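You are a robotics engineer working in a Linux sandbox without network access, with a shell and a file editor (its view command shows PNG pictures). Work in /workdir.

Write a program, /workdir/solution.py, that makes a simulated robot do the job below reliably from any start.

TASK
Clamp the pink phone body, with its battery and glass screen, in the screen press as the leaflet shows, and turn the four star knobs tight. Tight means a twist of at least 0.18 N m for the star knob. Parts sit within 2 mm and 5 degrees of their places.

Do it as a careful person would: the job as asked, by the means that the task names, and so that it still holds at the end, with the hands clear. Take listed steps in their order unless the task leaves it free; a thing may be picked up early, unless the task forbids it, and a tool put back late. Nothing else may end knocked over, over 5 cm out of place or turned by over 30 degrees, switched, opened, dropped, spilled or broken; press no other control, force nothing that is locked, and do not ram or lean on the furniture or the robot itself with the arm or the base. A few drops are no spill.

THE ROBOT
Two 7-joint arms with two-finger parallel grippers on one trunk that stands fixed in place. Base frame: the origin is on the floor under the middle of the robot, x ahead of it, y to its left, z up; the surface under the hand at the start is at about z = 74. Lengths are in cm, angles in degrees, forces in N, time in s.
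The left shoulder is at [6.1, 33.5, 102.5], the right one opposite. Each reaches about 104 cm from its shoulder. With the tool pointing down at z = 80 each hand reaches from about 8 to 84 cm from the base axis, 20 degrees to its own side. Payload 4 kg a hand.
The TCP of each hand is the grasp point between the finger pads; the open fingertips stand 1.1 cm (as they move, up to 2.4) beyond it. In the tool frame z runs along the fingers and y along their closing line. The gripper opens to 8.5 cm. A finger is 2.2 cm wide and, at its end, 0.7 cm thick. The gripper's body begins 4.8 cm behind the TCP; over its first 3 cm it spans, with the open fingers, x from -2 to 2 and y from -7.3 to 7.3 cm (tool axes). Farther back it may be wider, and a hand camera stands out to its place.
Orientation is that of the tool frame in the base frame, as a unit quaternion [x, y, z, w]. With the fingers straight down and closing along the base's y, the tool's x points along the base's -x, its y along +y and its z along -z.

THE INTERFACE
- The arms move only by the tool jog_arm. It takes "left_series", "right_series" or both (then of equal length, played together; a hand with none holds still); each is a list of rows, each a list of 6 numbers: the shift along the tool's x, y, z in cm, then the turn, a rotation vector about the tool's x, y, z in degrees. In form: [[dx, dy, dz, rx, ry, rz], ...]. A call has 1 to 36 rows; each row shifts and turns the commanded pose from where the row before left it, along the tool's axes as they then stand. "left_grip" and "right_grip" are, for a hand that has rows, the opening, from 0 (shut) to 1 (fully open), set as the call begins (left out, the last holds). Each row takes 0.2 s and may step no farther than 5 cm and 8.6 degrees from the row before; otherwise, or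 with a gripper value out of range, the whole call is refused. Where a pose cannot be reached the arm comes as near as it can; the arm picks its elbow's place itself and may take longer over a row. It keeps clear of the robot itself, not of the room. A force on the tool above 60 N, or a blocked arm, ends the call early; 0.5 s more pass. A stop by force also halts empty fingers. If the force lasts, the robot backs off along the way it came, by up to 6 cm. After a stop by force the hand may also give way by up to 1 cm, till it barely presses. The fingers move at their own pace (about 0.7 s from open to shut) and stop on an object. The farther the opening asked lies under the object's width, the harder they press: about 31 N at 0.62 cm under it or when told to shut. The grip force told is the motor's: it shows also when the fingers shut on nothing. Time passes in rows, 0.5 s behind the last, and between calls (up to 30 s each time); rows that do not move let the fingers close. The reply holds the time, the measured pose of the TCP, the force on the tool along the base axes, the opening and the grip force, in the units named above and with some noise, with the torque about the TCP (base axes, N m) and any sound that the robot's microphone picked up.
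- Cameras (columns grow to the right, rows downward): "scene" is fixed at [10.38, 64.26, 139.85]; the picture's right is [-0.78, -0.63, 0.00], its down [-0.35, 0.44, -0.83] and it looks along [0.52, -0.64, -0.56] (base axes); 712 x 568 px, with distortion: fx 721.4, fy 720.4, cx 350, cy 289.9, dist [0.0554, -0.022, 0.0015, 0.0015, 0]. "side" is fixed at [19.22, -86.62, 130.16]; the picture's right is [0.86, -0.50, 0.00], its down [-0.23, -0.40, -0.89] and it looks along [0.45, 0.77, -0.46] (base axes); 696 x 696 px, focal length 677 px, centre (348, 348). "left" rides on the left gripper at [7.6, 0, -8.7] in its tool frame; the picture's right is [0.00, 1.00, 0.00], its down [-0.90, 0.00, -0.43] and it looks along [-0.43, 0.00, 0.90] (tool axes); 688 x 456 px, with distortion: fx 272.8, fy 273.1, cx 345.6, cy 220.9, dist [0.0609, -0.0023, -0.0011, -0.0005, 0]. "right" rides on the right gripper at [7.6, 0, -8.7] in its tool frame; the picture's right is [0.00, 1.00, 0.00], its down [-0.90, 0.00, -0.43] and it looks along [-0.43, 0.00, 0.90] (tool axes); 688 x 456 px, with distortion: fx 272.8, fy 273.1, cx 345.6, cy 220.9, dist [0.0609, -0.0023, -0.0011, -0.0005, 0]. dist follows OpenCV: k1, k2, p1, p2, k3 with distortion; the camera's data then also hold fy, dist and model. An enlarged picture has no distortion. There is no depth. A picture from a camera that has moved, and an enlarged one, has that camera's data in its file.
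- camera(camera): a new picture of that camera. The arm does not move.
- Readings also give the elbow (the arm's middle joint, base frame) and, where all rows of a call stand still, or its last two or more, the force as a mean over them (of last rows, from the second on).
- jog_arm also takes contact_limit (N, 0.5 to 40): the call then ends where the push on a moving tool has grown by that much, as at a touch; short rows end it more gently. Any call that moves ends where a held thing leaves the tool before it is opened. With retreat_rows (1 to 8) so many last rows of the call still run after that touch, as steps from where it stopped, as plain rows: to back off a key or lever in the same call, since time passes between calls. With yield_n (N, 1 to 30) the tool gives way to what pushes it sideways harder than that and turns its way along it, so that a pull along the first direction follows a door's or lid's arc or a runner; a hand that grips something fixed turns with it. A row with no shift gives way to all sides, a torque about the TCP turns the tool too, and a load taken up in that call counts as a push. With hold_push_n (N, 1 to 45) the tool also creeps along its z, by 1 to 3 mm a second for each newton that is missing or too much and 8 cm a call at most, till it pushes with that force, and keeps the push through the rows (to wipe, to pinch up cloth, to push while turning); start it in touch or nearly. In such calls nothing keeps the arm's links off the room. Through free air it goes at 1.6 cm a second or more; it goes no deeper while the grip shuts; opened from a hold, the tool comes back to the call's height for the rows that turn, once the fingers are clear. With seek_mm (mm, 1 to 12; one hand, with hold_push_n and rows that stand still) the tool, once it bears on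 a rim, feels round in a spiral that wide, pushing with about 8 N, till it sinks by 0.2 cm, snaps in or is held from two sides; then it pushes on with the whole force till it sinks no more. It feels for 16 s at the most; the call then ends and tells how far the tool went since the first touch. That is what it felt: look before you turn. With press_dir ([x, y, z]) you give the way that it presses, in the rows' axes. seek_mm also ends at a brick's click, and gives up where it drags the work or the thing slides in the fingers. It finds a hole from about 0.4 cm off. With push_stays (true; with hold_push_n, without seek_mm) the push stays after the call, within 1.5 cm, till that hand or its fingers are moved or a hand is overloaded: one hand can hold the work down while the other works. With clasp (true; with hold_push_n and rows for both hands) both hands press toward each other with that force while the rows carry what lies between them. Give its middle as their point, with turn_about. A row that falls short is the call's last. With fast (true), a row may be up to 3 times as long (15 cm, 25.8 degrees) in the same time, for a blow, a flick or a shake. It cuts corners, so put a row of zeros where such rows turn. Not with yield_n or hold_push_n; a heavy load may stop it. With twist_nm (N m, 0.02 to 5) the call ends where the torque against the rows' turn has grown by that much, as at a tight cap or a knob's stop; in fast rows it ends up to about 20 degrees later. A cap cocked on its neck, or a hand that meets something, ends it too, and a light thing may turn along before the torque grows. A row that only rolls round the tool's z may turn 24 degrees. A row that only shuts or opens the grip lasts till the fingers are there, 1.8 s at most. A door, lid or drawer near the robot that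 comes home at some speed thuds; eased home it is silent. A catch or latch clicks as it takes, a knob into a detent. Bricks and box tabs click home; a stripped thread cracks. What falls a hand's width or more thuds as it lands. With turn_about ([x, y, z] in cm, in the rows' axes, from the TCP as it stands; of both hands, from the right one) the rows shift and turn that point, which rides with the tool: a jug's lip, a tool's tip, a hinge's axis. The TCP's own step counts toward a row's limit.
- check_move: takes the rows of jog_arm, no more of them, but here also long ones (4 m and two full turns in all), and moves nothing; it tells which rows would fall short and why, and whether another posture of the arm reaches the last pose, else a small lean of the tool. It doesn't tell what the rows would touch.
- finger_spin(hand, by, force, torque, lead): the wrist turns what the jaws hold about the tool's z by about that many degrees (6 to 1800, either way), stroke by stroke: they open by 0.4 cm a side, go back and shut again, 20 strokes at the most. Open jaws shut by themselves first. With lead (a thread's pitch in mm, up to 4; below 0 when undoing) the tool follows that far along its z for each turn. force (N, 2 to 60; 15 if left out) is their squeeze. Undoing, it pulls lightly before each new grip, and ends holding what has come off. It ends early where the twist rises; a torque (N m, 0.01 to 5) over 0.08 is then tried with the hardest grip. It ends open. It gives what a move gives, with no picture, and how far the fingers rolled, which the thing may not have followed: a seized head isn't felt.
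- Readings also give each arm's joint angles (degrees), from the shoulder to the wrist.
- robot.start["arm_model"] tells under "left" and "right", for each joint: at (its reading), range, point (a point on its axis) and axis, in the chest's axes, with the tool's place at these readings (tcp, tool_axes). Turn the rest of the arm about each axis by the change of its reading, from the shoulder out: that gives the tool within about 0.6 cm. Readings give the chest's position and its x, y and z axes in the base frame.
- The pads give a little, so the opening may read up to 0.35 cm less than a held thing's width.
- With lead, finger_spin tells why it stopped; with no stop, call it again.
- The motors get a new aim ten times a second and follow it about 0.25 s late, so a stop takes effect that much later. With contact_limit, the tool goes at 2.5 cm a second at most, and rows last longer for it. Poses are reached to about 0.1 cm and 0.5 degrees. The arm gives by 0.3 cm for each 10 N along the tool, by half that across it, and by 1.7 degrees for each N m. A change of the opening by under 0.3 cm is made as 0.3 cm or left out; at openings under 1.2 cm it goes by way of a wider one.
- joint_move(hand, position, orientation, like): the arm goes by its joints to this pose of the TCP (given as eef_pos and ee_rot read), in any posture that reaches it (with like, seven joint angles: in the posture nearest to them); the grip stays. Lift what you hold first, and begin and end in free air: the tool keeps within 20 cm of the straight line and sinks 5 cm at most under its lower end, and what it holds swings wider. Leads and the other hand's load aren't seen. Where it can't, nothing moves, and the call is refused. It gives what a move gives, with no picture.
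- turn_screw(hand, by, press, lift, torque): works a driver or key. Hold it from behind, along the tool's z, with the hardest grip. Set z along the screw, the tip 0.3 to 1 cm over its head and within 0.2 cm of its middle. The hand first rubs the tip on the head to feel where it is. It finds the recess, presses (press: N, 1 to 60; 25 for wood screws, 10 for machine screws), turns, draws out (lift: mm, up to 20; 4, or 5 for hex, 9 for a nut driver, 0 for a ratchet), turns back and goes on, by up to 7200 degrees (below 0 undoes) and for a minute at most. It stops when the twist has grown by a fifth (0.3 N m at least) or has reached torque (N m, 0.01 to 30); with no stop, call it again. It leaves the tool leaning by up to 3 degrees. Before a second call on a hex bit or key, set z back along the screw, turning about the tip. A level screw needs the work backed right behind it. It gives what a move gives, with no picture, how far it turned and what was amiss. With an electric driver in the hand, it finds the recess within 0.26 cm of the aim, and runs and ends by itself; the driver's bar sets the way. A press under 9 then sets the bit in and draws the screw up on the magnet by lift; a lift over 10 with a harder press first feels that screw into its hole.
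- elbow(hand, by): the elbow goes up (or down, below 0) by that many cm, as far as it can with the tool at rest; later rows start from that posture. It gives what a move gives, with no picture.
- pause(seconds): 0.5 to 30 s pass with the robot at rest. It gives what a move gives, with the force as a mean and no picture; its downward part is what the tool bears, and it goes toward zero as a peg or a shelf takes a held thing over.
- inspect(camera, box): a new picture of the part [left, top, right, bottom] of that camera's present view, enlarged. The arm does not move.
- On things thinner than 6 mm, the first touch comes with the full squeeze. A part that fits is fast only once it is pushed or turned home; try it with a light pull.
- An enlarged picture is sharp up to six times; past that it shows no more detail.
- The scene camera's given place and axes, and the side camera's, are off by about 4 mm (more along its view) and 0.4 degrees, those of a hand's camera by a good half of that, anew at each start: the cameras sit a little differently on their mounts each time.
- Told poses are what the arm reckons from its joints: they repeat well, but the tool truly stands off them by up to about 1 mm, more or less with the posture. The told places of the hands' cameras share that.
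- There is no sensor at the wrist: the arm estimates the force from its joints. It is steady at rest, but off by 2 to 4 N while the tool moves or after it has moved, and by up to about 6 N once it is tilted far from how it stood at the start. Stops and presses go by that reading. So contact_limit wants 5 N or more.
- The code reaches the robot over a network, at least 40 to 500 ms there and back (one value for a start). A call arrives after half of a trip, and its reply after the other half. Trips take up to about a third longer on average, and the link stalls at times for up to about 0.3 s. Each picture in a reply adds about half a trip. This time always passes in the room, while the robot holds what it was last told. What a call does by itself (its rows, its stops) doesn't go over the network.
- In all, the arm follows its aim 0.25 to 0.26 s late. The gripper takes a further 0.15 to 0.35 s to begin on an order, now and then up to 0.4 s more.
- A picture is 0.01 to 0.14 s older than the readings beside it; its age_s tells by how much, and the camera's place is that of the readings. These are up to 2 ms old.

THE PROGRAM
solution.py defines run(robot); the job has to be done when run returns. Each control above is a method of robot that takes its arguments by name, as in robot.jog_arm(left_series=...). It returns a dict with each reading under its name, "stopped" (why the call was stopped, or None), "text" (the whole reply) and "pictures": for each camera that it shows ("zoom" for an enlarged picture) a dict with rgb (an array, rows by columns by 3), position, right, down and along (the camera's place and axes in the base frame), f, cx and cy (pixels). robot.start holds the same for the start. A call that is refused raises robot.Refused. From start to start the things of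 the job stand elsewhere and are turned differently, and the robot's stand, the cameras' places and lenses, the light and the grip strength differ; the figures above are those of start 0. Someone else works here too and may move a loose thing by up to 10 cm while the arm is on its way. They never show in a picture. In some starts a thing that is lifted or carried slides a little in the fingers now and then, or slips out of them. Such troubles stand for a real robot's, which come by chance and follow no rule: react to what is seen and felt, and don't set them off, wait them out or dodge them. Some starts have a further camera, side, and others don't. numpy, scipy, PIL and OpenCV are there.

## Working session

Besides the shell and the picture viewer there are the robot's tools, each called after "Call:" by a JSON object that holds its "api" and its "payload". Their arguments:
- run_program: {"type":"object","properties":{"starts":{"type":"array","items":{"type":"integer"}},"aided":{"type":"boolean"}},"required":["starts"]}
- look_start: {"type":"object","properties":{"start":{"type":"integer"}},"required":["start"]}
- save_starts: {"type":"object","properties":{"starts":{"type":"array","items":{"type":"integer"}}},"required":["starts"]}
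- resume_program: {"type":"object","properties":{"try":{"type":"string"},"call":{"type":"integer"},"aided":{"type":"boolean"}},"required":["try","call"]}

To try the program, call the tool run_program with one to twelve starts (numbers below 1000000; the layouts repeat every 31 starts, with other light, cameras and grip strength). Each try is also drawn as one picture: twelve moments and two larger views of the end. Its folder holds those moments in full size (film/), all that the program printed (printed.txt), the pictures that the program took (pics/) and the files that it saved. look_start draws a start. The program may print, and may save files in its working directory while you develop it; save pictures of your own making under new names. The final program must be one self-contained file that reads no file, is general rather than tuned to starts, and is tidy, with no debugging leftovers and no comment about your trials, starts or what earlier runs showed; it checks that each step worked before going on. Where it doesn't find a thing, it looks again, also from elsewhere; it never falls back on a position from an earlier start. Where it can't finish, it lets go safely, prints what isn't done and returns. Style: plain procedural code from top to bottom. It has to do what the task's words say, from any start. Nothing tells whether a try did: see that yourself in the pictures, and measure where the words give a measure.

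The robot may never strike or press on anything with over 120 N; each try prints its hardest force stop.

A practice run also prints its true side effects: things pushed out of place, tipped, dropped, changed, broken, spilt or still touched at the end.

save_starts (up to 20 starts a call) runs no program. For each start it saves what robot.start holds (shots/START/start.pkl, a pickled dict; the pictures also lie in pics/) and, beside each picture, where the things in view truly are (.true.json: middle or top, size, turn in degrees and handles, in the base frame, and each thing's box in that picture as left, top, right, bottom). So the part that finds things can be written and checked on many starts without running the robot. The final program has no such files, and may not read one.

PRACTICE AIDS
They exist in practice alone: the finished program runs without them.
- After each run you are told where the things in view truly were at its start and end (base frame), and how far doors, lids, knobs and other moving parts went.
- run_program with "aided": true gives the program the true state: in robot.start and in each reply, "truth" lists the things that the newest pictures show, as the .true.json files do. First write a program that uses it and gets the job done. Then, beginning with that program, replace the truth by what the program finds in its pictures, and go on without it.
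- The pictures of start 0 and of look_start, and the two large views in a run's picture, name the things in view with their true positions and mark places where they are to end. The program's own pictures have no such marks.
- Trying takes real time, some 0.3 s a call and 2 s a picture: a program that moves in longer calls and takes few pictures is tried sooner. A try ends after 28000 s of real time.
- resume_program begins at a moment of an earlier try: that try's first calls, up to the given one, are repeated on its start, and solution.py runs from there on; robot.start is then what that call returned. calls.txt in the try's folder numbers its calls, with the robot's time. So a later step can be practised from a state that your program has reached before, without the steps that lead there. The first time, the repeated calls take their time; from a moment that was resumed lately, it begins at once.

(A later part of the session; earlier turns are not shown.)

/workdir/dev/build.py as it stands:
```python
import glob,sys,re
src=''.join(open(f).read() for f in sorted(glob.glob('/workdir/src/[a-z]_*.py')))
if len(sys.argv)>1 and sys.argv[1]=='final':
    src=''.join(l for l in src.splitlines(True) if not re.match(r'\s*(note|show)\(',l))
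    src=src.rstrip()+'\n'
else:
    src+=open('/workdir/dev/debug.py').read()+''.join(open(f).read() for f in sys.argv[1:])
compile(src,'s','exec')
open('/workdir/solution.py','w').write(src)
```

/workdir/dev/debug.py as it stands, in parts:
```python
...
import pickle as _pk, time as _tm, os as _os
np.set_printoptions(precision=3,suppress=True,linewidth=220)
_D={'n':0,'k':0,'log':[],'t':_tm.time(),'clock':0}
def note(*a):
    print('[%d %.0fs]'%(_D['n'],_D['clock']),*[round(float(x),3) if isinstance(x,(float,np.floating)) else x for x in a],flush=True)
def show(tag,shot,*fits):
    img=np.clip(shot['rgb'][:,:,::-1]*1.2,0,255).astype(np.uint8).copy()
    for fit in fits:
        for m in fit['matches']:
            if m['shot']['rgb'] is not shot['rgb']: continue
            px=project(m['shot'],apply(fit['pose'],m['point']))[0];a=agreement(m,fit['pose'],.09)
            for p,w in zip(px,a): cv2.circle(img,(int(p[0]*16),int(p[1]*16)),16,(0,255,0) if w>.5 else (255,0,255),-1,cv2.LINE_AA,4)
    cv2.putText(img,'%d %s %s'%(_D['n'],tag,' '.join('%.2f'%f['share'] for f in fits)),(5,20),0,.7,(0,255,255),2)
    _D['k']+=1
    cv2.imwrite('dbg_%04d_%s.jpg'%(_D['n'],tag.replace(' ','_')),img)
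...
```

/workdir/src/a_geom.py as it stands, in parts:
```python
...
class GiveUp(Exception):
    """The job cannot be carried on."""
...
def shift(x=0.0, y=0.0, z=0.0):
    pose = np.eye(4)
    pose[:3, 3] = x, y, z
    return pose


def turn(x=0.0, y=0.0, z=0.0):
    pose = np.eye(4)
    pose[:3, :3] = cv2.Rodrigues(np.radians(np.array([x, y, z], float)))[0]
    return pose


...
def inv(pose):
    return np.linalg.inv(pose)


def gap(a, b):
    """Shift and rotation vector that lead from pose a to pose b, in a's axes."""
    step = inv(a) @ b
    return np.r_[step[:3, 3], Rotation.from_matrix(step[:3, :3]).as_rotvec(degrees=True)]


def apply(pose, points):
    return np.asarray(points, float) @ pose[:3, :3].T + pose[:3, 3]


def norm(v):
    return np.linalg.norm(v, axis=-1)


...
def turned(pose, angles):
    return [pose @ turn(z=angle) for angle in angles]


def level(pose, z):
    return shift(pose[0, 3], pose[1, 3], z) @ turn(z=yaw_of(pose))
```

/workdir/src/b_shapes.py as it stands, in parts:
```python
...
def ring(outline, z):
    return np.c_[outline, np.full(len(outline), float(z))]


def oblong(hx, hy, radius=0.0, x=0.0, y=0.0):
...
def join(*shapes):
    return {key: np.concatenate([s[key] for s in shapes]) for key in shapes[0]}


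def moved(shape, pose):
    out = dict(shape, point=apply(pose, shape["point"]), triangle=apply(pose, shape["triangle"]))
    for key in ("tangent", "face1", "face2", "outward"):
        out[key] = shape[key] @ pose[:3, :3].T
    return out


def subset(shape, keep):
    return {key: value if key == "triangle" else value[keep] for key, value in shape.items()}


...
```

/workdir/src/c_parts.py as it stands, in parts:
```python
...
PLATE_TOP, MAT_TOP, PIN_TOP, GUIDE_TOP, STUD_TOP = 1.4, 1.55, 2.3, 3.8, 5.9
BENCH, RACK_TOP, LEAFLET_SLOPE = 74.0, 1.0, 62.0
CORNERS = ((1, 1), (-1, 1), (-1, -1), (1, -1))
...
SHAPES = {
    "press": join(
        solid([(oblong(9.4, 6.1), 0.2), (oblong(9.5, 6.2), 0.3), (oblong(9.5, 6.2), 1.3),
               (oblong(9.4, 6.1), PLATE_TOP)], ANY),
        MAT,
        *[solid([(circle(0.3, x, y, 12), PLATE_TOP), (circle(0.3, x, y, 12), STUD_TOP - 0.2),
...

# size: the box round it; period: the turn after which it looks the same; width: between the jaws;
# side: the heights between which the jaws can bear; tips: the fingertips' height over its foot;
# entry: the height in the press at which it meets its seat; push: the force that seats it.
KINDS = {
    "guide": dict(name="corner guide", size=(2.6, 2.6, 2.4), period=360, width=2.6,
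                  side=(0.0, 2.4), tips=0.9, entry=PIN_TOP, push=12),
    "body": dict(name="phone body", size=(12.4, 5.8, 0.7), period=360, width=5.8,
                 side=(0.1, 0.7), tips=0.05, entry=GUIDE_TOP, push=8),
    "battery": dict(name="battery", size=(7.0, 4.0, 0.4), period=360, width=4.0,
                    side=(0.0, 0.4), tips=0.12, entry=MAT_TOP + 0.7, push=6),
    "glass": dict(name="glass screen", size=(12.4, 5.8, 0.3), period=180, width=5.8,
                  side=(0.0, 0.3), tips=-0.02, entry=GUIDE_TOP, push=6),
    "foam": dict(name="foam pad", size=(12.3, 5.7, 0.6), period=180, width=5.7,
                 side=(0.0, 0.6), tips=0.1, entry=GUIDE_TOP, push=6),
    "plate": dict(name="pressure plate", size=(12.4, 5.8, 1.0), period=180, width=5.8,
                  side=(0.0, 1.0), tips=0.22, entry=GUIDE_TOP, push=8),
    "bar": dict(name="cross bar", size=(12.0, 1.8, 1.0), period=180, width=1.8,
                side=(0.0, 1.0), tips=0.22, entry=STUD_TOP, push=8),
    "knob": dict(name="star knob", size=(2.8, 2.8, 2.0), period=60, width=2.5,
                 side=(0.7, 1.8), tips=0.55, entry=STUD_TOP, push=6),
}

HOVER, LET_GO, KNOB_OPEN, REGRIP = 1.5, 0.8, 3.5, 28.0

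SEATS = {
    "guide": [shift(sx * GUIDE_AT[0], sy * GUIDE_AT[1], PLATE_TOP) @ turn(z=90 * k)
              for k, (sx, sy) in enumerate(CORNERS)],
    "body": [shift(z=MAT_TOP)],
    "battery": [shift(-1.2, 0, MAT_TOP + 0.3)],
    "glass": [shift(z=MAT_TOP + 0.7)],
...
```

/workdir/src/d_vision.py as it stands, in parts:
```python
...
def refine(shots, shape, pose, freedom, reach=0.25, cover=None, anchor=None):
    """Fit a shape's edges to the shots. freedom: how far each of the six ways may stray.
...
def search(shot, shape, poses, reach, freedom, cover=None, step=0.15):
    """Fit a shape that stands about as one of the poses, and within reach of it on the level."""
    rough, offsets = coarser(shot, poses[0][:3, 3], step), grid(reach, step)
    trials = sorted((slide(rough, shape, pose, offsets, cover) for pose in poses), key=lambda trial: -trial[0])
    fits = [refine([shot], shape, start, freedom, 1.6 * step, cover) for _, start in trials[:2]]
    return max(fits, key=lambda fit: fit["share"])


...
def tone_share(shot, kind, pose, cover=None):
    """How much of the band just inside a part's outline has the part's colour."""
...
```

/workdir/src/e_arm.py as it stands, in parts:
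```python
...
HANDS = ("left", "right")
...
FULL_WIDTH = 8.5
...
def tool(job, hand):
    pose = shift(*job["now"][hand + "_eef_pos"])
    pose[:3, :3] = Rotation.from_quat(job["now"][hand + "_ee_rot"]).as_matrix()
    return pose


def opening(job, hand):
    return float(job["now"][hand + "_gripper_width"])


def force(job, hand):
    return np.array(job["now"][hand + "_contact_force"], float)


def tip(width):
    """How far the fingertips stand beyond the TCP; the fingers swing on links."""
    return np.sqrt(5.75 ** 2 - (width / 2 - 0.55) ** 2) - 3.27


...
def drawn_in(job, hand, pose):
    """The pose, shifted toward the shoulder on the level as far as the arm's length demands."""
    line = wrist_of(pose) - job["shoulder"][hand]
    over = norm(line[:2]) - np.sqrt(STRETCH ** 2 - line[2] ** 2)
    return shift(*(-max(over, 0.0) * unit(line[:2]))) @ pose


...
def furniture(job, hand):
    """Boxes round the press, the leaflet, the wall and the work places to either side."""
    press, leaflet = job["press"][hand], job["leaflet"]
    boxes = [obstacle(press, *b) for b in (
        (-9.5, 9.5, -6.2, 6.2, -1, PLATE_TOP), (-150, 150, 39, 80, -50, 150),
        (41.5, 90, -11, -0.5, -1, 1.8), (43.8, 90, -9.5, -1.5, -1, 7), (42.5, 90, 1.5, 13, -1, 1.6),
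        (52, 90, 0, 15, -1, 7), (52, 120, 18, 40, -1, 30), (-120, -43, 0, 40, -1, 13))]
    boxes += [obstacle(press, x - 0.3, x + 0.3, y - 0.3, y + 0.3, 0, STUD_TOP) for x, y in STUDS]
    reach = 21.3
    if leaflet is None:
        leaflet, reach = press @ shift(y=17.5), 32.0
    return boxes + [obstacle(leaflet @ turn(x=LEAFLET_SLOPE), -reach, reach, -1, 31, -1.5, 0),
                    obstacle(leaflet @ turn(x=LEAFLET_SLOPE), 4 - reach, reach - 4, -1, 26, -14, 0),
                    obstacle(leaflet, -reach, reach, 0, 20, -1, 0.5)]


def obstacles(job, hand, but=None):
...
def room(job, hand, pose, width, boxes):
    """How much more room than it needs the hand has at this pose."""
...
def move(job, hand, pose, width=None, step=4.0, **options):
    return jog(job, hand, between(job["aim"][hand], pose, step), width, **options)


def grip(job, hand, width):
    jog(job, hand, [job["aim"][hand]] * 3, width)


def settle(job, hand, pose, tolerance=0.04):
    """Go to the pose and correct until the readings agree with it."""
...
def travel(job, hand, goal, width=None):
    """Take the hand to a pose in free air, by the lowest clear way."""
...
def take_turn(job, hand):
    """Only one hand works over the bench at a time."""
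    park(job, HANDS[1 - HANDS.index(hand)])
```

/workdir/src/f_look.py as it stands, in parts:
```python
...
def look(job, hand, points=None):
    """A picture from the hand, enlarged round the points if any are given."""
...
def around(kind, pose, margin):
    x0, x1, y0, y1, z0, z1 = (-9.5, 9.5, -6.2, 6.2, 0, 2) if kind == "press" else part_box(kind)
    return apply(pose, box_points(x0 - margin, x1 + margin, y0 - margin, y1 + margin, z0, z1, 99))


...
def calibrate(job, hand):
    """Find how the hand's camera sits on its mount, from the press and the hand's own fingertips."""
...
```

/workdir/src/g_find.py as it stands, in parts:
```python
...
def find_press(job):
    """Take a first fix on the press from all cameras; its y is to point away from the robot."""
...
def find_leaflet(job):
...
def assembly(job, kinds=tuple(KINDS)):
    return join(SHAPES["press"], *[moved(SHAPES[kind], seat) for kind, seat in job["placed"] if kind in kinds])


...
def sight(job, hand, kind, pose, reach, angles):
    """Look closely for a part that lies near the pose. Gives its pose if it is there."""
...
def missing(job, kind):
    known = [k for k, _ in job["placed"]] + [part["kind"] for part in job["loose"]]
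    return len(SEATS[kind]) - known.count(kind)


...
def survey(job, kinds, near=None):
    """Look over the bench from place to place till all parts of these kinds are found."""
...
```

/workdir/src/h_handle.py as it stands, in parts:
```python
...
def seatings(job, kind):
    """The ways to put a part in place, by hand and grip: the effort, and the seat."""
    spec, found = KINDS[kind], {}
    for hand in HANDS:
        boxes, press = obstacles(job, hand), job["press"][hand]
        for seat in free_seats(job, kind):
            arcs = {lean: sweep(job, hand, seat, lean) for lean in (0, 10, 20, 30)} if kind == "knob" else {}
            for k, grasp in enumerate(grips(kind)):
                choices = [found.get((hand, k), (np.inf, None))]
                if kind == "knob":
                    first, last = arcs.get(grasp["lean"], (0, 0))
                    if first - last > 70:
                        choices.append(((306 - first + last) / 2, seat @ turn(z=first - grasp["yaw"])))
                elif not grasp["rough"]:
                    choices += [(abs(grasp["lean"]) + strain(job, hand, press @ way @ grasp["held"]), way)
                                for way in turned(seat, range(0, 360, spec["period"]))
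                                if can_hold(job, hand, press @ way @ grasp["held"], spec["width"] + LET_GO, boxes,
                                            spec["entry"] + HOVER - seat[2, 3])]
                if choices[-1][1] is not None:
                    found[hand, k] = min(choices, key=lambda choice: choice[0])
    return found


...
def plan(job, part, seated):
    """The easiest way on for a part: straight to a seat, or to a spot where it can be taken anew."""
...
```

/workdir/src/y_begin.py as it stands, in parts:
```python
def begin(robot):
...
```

View /workdir/view/a.png

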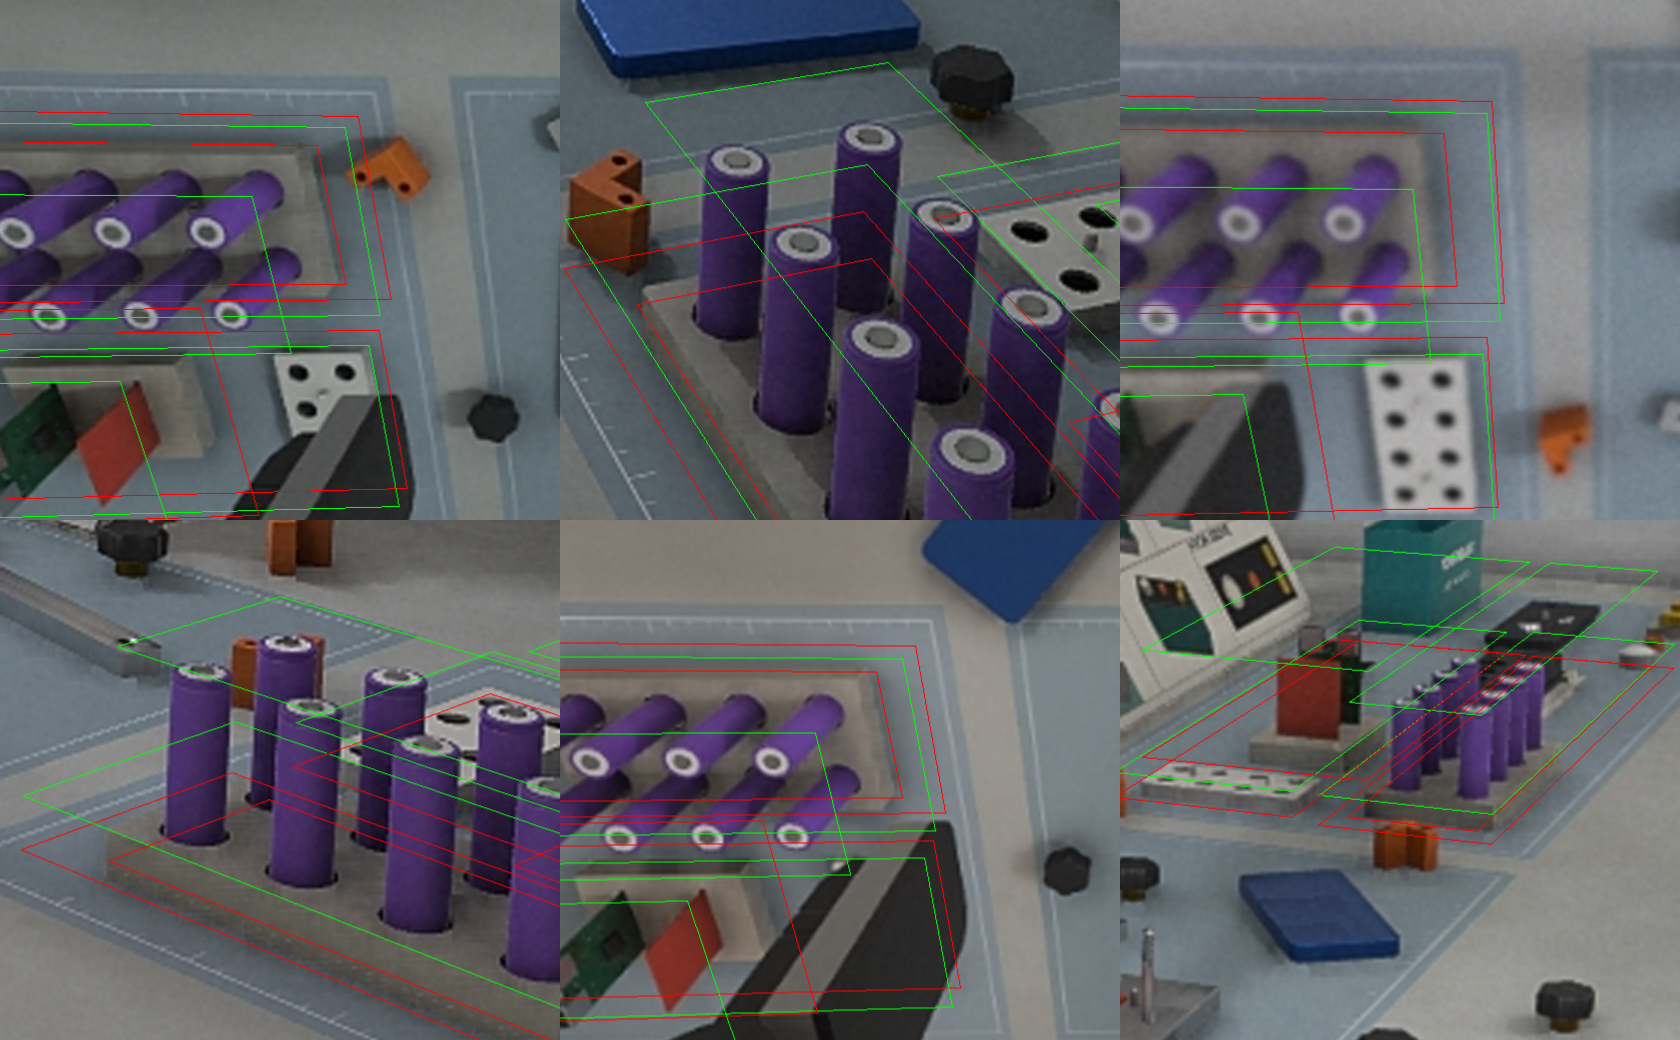

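```bash
cd /workdir && python - <<'E'
p='src/e_arm.py';s=open(p).read()
s=s.replace("(41.5, 90, -11, -0.5, -1, 1.8), (43.8, 90, -9.5, -1.5, -1, 7), (42.5, 90, 1.5, 13, -1, 1.6),","(44, 90, -9.3, -0.5, -1, 1.8), (45.4, 90, -8, -1.7, -1, 7), (42.7, 90, 1.5, 13, -1, 1.6),")
open(p,'w').write(s)
p='src/h_handle.py';s=open(p).read()
s=s.replace('''        boxes, press = obstacles(job, hand), job["press"][hand]
        for seat in free_seats''','''        boxes, press = obstacles(job, hand), job["press"][hand] @ shift(z=0.45 if kind == "battery" else 0.15)
        for seat in free_seats''')
open(p,'w').write(s)
E
cat > src/i_act.py <<'E'
# ---------------------------------------------------------------- taking and placing

def forget(job, part):
    job["loose"] = [other for other in job["loose"] if other is not part]


def rise(job, hand, by, width=None):
    move(job, hand, drawn_in(job, hand, shift(z=by) @ job["aim"][hand]), width, step=1.5)


def check_load(job):
    """See how the held part lies in the fingers now. Gives its pose on the bench."""
    load = job["load"]
    hand, kind = load["hand"], load["kind"]
    shape = SHAPES[kind]
    if kind == "foam":
        shape = moved(shape, np.diag([1, opening(job, hand) / KINDS[kind]["width"], 1, 1]))
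    shot = look(job, hand, around(kind, tool(job, hand) @ load["pose"], 0.6))
    pose = shot["tool"] @ load["pose"]
    freedom = (0.2, 0.2, 0.1, 1.5, 1.5, 2)
    fit = refine([shot], shape, pose, freedom, 0.25)
    if fit["share"] < 0.8 or fit["weakest"] < 0.55:
        pad = shot["tool"] @ shift(z=tip(opening(job, hand)))
        poses = [pad @ turn(y=a) @ inv(pad) @ pose @ shift(z=z) for a in range(-24, 25, 4) for z in (0, -0.4)]
        poses += turned(pose, range(-28, 29, 4))
        fit = max(fit, search(shot, shape, poses, 1.2, freedom), key=lambda f: f["share"] + f["weakest"])
    show("held " + kind, shot, fit)
    note("  held", kind, gap(pose, fit["pose"]), fit["share"], fit["weakest"], tone_share(shot, kind, fit["pose"]), opening(job, hand))
    if fit["share"] > 0.5:
        load["pose"] = inv(shot["tool"]) @ fit["pose"]
    elif kind == "foam":
        raise Slipped
    return tool(job, hand) @ load["pose"]


def carrying(job, pose):
    """The tool's pose that brings the held part to this pose."""
    return pose @ inv(job["load"]["pose"])


def pick(job, choice):
    """Take the part as planned. Gives False if it has to be planned anew."""
    hand, part, grasp = choice["hand"], choice["part"], choice["grasp"]
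    kind, spec = part["kind"], KINDS[part["kind"]]
    take_turn(job, hand)
    travel(job, hand, drawn_in(job, hand, shift(z=spec["size"][2] + 3.5) @ part["pose"] @ grasp["pose"]), FULL_WIDTH)
    pose = sight(job, hand, kind, part["pose"], 0.9, (-8, 0, 8))
    if pose is None:
        forget(job, part)
        survey(job, [kind], part["pose"][:3, 3])
        return False
    part["pose"], goal = pose, pose @ grasp["pose"]
    if room(job, hand, goal, choice["width"], obstacles(job, hand, part)) < -0.1 and pose[2, 3] > job["press"][hand][2, 3]:
        return False
    move(job, hand, shift(z=spec["size"][2] + 0.5) @ goal, choice["width"], step=0.6)
    move(job, hand, goal, step=0.4, contact_limit=8)
    if tool(job, hand)[2, 3] > goal[2, 3] + 0.3:
        note("BLOCKED", gap(goal, tool(job, hand)), force(job, hand))
        rise(job, hand, 6)
        job["loose"] = []
        survey(job, KINDS, pose[:3, 3])
        return False
    settle(job, hand, goal, 0.07 if spec["size"][2] < 0.8 else 0.12)
    grip(job, hand, spec["width"] - (0.45 if kind == "foam" else 0.9))
    width = opening(job, hand)
    note("  gripped", width, job["now"][hand + "_finger_force"], gap(goal, tool(job, hand)))
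    if not spec["width"] - 0.5 < width < grasp["span"] + 0.35:
        grip(job, hand, choice["width"])
        rise(job, hand, 6)
        return False
    job["load"] = {"hand": hand, "kind": kind, "least": spec["width"] - 0.6,
                   "pose": inv(tool(job, hand)) @ goal @ inv(grasp["held"])}
    forget(job, part)
    rise(job, hand, 2)
    check_load(job)
    return True


def let_go(job, hand, by=LET_GO):
    job["load"] = None
    grip(job, hand, opening(job, hand) + by)
    rise(job, hand, 6)


def set_down(job, pose):
    hand, kind = job["load"]["hand"], job["load"]["kind"]
    travel(job, hand, carrying(job, shift(z=2) @ pose))
    check_load(job)
    move(job, hand, carrying(job, shift(z=0.6) @ pose), step=1.0)
    move(job, hand, carrying(job, shift(z=-0.1) @ pose), step=0.15, contact_limit=6)
    job["loose"].append({"kind": kind, "pose": level(tool(job, hand) @ job["load"]["pose"], pose[2, 3])})
    let_go(job, hand, 1.4)


def check_press(job, hand, kind):
    """Measure from here what a part of this kind fits into. Gives the press's pose to match."""
    press, load = job["press"][hand], job["load"]
    shot = look(job, hand, around("press", press, 0))
    cover = apply(press, assembly(job)["triangle"][len(assembly(job, ["guide"])["triangle"]):])
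    shape = assembly(job, ["guide"])
    if kind == "battery":
        shape, cover = moved(SHAPES["body"], SEATS["body"][0]), apply(press, shape["triangle"])
    if load:
        cover = np.concatenate([cover, apply(shot["tool"] @ load["pose"], SHAPES[load["kind"]]["triangle"])])
    freedom = (0.1, 0.1, 0.05, 0.1, 0.1, 0.3)
    fit = refine([shot], shape, press, freedom, 0.2, cover)
    if fit["weakest"] < 0.45:
        fit = max(fit, search(shot, shape, turned(press, (-3, 0, 3)), 1.5, freedom, cover), key=lambda f: f["share"])
    show("press", shot, fit)
    note("  press", gap(press, fit["pose"]), fit["share"], fit["weakest"], fit["length"])
    return fit["pose"] if fit["share"] > 0.45 else press


def height_over(kind, seat, pose):
    """How far the highest corner of a part's foot stands over its seat."""
    x, y, _ = KINDS[kind]["size"]
    return float(apply(inv(seat) @ pose, ring(oblong(x / 2, y / 2), 0))[:, 2].max())


def line_up(job, seat, offset):
    """Bring the held part just over the mouth of its seat. Gives the seat's pose on the bench."""
    hand, kind = job["load"]["hand"], job["load"]["kind"]
    depth = KINDS[kind]["entry"] - seat[2, 3]
    above = job["press"][hand] @ seat @ shift(z=depth + HOVER)
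    for _ in range(3):
        travel(job, hand, drawn_in(job, hand, carrying(job, above)))
        off = gap(above, check_load(job))
        if norm(off[:3]) < 0.5 and norm(off[3:]) < 3:
            break
    target = check_press(job, hand, kind) @ shift(*offset) @ seat
    settle(job, hand, carrying(job, target @ shift(z=depth + 0.2)))
    note("  hover", gap(target, tool(job, hand) @ job["load"]["pose"]), force(job, hand))
    return target


def insert(job, seat):
    """Lower the held part into its seat and push it home; where it catches, try a little to the side."""
    hand, kind = job["load"]["hand"], job["load"]["kind"]
    spec = KINDS[kind]
    depth = spec["entry"] - seat[2, 3]
    for offset in spec["play"] * np.array([(0, 0), (0, 0), (1, 0), (-1, 0), (0, 1), (0, -1), *CORNERS]):
        target = line_up(job, seat, offset)
        move(job, hand, carrying(job, target @ shift(z=max(depth - 0.5, 0))), step=0.1, contact_limit=6)
        note("  entered", gap(target, tool(job, hand) @ job["load"]["pose"]), depth, force(job, hand))
        if kind in ("battery", "knob"):
            return target
        if height_over(kind, target, check_load(job)) < depth - 0.2:
            for push in spec["pushes"]:
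                move(job, hand, carrying(job, target @ shift(z=-0.03 * push * (kind != "foam"))), step=0.15,
                     contact_limit=push)
                note("  pushed", push, gap(target, tool(job, hand) @ job["load"]["pose"]), force(job, hand))
                if height_over(kind, target, check_load(job)) < 0.22:
                    return target
        note("RETRY", kind)
        rise(job, hand, 1.5)
    raise GiveUp("the %s does not go into its place" % spec["name"])


def check_seated(job, hand, kind, seat):
    """Look at a part that has been let go. Gives its pose in the press."""
    press = check_press(job, hand, kind)
    shot = look(job, hand, around(kind, press @ seat, 0.7))
    shape = SHAPES[kind]
    if kind == "battery":
        shape = subset(shape, shape["marked"])
    cover = apply(press, assembly(job, set(KINDS) - {kind})["triangle"])
    fit = refine([shot], shape, press @ seat, (0.2, 0.2, 0.1, 1, 1, 3), 0.25, cover)
    show("placed " + kind, shot, fit)
    note("PLACED", kind, gap(press @ seat, fit["pose"]), fit["share"], fit["weakest"], tone_share(shot, kind, fit["pose"], cover))
    return inv(press) @ fit["pose"]


def fit_part(job, kind):
    """Fetch one part of this kind and put it in its place."""
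    for _ in range(12):
        survey(job, [kind])
        seated = seatings(job, kind)
        plans = [p for p in (plan(job, part, seated) for part in job["loose"] if part["kind"] == kind) if p]
        if not plans:
            break
        choice = min(plans, key=lambda p: p["effort"])
        note("PLAN", kind, choice["hand"], choice["grasp"]["yaw"], choice["grasp"]["lean"], choice["width"], choice["part"]["pose"][:3, 3], "spot" in choice)
        hand = choice["hand"]
        try:
            if not pick(job, choice):
                continue
            if "spot" in choice:
                set_down(job, choice["spot"])
                continue
            target = insert(job, choice["seat"])
            if kind == "knob":
                return start_knob(job, hand, choice, target)
        except Slipped:
            note("SLIPPED", kind, tool(job, hand)[:3, 3])
            job["load"] = None
            rise(job, hand, 6)
            survey(job, [kind], tool(job, hand)[:3, 3] * (1, 1, 0) + (0, 0, BENCH))
            continue
        let_go(job, hand)
        job["placed"].append((kind, choice["seat"]))
        check_seated(job, hand, kind, choice["seat"])
        return
    raise GiveUp("the %s could not be fetched" % KINDS[kind]["name"])


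E
python - <<'E'
p='/workdir/src/c_parts.py';s=open(p).read()
old=s[s.index('# size: the box'):s.index('HOVER,')]
s=s.replace(old,'''# size: the box round it; period: the turn after which it looks the same; width: between the jaws;
# side: the heights between which the jaws can bear; tips: the fingertips' height over its foot;
# entry: the height in the press at which it meets its seat; play: the room that it has there;
# pushes: the forces with which it is seated, one after the other as far as needed.
KINDS = {
    "guide": dict(name="corner guide", size=(2.6, 2.6, 2.4), period=360, width=2.6, side=(0.0, 2.4),
                  tips=0.9, entry=PIN_TOP, play=0.07, pushes=(16, 26, 38)),
    "body": dict(name="phone body", size=(12.4, 5.8, 0.7), period=360, width=5.8, side=(0.1, 0.7),
                 tips=0.05, entry=GUIDE_TOP, play=0.06, pushes=(6, 10)),
    "battery": dict(name="battery", size=(7.0, 4.0, 0.4), period=360, width=4.0, side=(0.0, 0.4),
                    tips=0.12, entry=MAT_TOP + 0.7, play=0.1, pushes=()),
    "glass": dict(name="glass screen", size=(12.4, 5.8, 0.3), period=180, width=5.8, side=(0.0, 0.3),
                  tips=0.0, entry=GUIDE_TOP, play=0.06, pushes=(6, 8)),
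    "foam": dict(name="foam pad", size=(12.3, 5.7, 0.6), period=180, width=5.7, side=(0.0, 0.6),
                 tips=0.12, entry=GUIDE_TOP, play=0.1, pushes=(6,)),
    "plate": dict(name="pressure plate", size=(12.4, 5.8, 1.0), period=180, width=5.8, side=(0.0, 1.0),
                  tips=0.22, entry=GUIDE_TOP, play=0.06, pushes=(6, 10)),
    "bar": dict(name="cross bar", size=(12.0, 1.8, 1.0), period=180, width=1.8, side=(0.0, 1.0),
                tips=0.22, entry=STUD_TOP, play=0.12, pushes=(7, 14)),
    "knob": dict(name="star knob", size=(2.8, 2.8, 2.0), period=60, width=2.5, side=(0.7, 1.8),
                 tips=0.55, entry=STUD_TOP, play=0.1, pushes=()),
}

''')
open(p,'w').write(s)
E
cat > dev/x3.py <<'E'
def save(job): _pk.dump({k:v for k,v in job.items() if k not in('robot','now')},open('job.pkl','wb'))
def run(robot):
    job=begin(robot)
    find_press(job)
    for h in HANDS: calibrate(job,h)
    find_leaflet(job)
    survey(job,KINDS)
    note('MISSING',{k:missing(job,k) for k in KINDS if missing(job,k)})
    try:
        for kind in list(KINDS)[:-1]:
            for _ in SEATS[kind]: fit_part(job,kind)
    except GiveUp as e: note('GIVEUP',e)
    save(job)
    finish()
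E
python - <<'E'
p='/workdir/dev/debug.py';s=open(p).read()
old=s[s.index('def note('):s.index('def show(')]
s=s.replace(old,'''def note(*a):
    line=' '.join(['[%d %.0fs]'%(_D['n'],_D['clock'])]+[str(round(float(x),2) if isinstance(x,(float,np.floating)) else x) for x in a])
    open('log.txt','a').write(line+'\\n')
    if isinstance(a[0],str) and a[0].isupper() and a[0] not in('PLAN','PLACED'): _D['log'].append(line[:90])
def finish():
    print('; '.join(_D['log'])[-600:],'cpu %.0f real %.0f'%(_tm.process_time(),_tm.time()-_D['t']))
''').replace("precision=3","precision=2")
open(p,'w').write(s)
E
python dev/p4.py '[19,10]'; python dev/build.py dev/x3.py
```

```text
19 (60.5, -5) 11 guR0 guR0 guR0 guR5 boL0 baL0 glL0 foL0 plR0 baR0 baR0 knR0 knR0 knR0 knR0
10 (70.5, -5) 10 guR0 guR20 guR20* guR0 guL20* guL10 boR0 baR0 glL20 foL20 plR0 baR0 baR5 knR0 knR0 knR20 knR20
```

Call:
{"api": "run_program", "payload": {"starts": [0,10,2]}}

```text
start 0: the program ran to its end; ended at 446 s after 347 calls; force stops 0; side effects: press screen is still touched; picture: runs/009_start0/film.png
truly, at the start (base frame, cm): corner guide middle [84.9, -25.9, 75.2], turned -129.0 degrees; corner guide middle [75.4, 3.4, 75.2], turned 148.0 degrees; corner guide middle [72.1, -11.4, 75.2], turned 104.0 degrees; corner guide middle [49.2, -25.5, 75.2], turned 4.0 degrees; pink phone body middle [42.9, 14.2, 75.3], turned 25.0 degrees; slim battery middle [46.6, 6.0, 75.2], turned 25.0 degrees; glass screen middle [65.5, 28.4, 75.1], turned -8.0 degrees; foam pad middle [64.3, 19.5, 75.3], turned -8.0 degrees; pressure plate middle [57.4, -20.0, 74.5], turned -81.0 degrees; cross bar middle [69.1, -26.4, 74.5], turned -89.0 degrees; cross bar middle [85.5, -37.1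, 74.5], turned -4.0 degrees; star knob middle [71.9, 10.3, 75.0], turned 109.0 degrees; star knob middle [56.1, -35.0, 75.0], turned 80.0 degrees; star knob middle [44.8, -16.8, 75.0], turned 60.0 degrees; star knob middle [71.6, -20.3, 75.0], turned 20.0 degrees; parts rest middle [44.7, 10.1, 74.5], turned -65.0 degrees
truly, at the end (base frame, cm): corner guide middle [63.2, -6.0, 76.6], turned -90.0 degrees; corner guide middle [57.8, -6.0, 76.6], turned 180.0 degrees; corner guide middle [57.8, 6.0, 76.6], turned 90.0 degrees; corner guide middle [63.2, 6.0, 76.6], turned 0.0 degrees; pink phone body middle [60.6, -0.1, 75.9], turned -90.0 degrees; slim battery middle [60.6, 0.9, 76.3], turned -91.0 degrees; glass screen middle [60.4, 0.0, 78.4], turned -90.0 degrees; foam pad middle [64.3, 19.5, 75.3], turned -8.0 degrees; pressure plate middle [57.4, -20.0, 74.5], turned -81.0 degrees; cross bar middle [69.1, -26.4, 74.5], turned -89.0 degrees; cross bar middle [85.5, -37.1, 74.5], turned -4.0 degrees; star knob middle [71.9, 10.3, 75.0], turned 109.0 degrees; star knob middle [56.1, -35.0, 75.0], turned 80.0 degrees; star knob middle [44.8, -16.8, 75.0], turned 60.0 degrees; star knob middle [71.6, -20.3, 75.0], turned 20.0 degrees; press base middle [60.5, 0.0, 76.9], turned -90.0 degrees
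[62 90s] MISSING {}; [228 318s] RETRY glass; [243 333s] RETRY glass; [254 344s] RETRY glass; [269 360s] RETRY glass; [280 372s] RETRY glass; [295 388s] RETRY glass; [307 402s] RETRY glass; [319 415s] RETRY glass; [331 428s] RETRY glass; [346 444s] RETRY glass; [347 446s] GIVEUP the glass screen does not go into its place cpu 32 real 581

start 10: the program ran to its end; ended at 414 s after 241 calls; force stops 0; side effects: none; picture: runs/009_start10/film.png
truly, at the start (base frame, cm): corner guide middle [82.4, 10.4, 75.2], turned -92.0 degrees; corner guide middle [82.7, -7.4, 75.2], turned -152.0 degrees; corner guide middle [83.8, -39.2, 75.2], turned 110.0 degrees; corner guide middle [49.7, -32.3, 75.2], turned -164.0 degrees; pink phone body middle [51.7, 13.8, 75.3], turned 20.0 degrees; slim battery middle [54.8, 5.3, 75.2], turned 20.0 degrees; glass screen middle [72.8, 21.8, 75.1], turned -8.0 degrees; foam pad middle [71.5, 12.9, 75.3], turned -8.0 degrees; pressure plate middle [56.5, -13.4, 74.5], turned 111.0 degrees; cross bar middle [76.4, -19.5, 74.5], turned 89.0 degrees; cross bar middle [63.7, -30.5, 74.5], turned -84.0 degrees; star knob middle [66.8, -35.5, 75.0], turned -116.0 degrees; star knob middle [49.0, -26.3, 75.0], turned -116.0 degrees; star knob middle [75.1, -31.0, 75.0], turned 105.0 degrees; star knob middle [74.6, -38.4, 75.0], turned 99.0 degrees; parts rest middle [53.3, 9.5, 74.5], turned -70.0 degrees
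truly, at the end (base frame, cm): corner guide middle [67.8, 1.0, 76.6], turned 90.0 degrees; corner guide middle [73.2, -10.9, 76.6], turned -90.0 degrees; corner guide middle [73.2, 1.0, 76.6], turned 0.0 degrees; corner guide middle [67.8, -10.9, 76.6], turned -180.0 degrees; pink phone body middle [70.5, -4.9, 75.9], turned -90.0 degrees; slim battery middle [54.8, 5.3, 75.2], turned 20.0 degrees; glass screen middle [72.8, 21.8, 75.1], turned -8.0 degrees; foam pad middle [71.5, 12.9, 75.3], turned -8.0 degrees; pressure plate middle [56.5, -13.4, 74.5], turned 111.0 degrees; cross bar middle [76.4, -19.5, 74.5], turned 89.0 degrees; cross bar middle [63.7, -30.5, 74.5], turned -84.0 degrees; star knob middle [66.8, -35.5, 75.0], turned -116.0 degrees; star knob middle [49.0, -26.3, 75.0], turned -116.0 degrees; star knob middle [75.1, -31.0, 75.0], turned 105.0 degrees; star knob middle [74.6, -38.4, 75.0], turned 99.0 degrees; press base middle [70.5, -5.0, 76.9], turned -90.0 degrees
[71 128s] MISSING {}; [112 197s] RETRY guide; [241 412s] GIVEUP the battery could not be fetched cpu 34 real 414

start 2: the program ran to its end; ended at 244 s after 199 calls; force stops 0; side effects: none; picture: runs/009_start2/film.png
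truly, at the start (base frame, cm): corner guide middle [45.1, 15.2, 75.2], turned -165.0 degrees; corner guide middle [53.7, 17.0, 75.2], turned -45.0 degrees; corner guide middle [75.6, 18.4, 75.2], turned 59.0 degrees; corner guide middle [51.0, -9.8, 75.2], turned -170.0 degrees; pink phone body middle [51.1, 37.1, 75.3], turned 36.0 degrees; slim battery middle [56.4, 29.8, 75.2], turned 36.0 degrees; glass screen middle [69.1, 35.1, 75.1], turned -1.0 degrees; foam pad middle [69.0, 26.1, 75.3], turned -1.0 degrees; pressure plate middle [57.6, -23.0, 74.5], turned 52.0 degrees; cross bar middle [62.0, -6.2, 74.5], turned -92.0 degrees; cross bar middle [94.3, -19.0, 74.5], turned 49.0 degrees; star knob middle [44.9, -4.0, 75.0], turned -175.0 degrees; star knob middle [77.4, -1.0, 75.0], turned 52.0 degrees; star knob middle [67.6, -20.6, 75.0], turned -123.0 degrees; star knob middle [83.6, -32.4, 75.0], turned -151.0 degrees; parts rest middle [53.8, 33.5, 74.5], turned -54.0 degrees
truly, at the end (base frame, cm): corner guide middle [68.2, 4.0, 76.6], turned -90.0 degrees; corner guide middle [68.2, 16.0, 76.6], turned 0.0 degrees; corner guide middle [62.9, 16.0, 76.6], turned 89.0 degrees; corner guide middle [62.9, 4.1, 76.6], turned -180.0 degrees; pink phone body middle [65.5, 10.0, 75.9], turned -90.0 degrees; slim battery middle [56.4, 29.8, 75.2], turned 36.0 degrees; glass screen middle [69.1, 35.1, 75.1], turned -1.0 degrees; foam pad middle [69.0, 26.1, 75.3], turned -1.0 degrees; pressure plate middle [57.6, -23.0, 74.5], turned 52.0 degrees; cross bar middle [62.0, -6.2, 74.5], turned -92.0 degrees; cross bar middle [94.3, -19.0, 74.5], turned 49.0 degrees; star knob middle [44.9, -4.0, 75.0], turned -175.0 degrees; star knob middle [77.4,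 -1.0, 75.0], turned 52.0 degrees; star knob middle [67.6, -20.6, 75.0], turned -123.0 degrees; star knob middle [83.6, -32.4, 75.0], turned -151.0 degrees; press base middle [65.5, 10.0, 76.9], turned -90.0 degrees
[67 85s] MISSING {}; [106 135s] RETRY guide; [199 244s] GIVEUP the battery could not be fetched cpu 21 real 279
```

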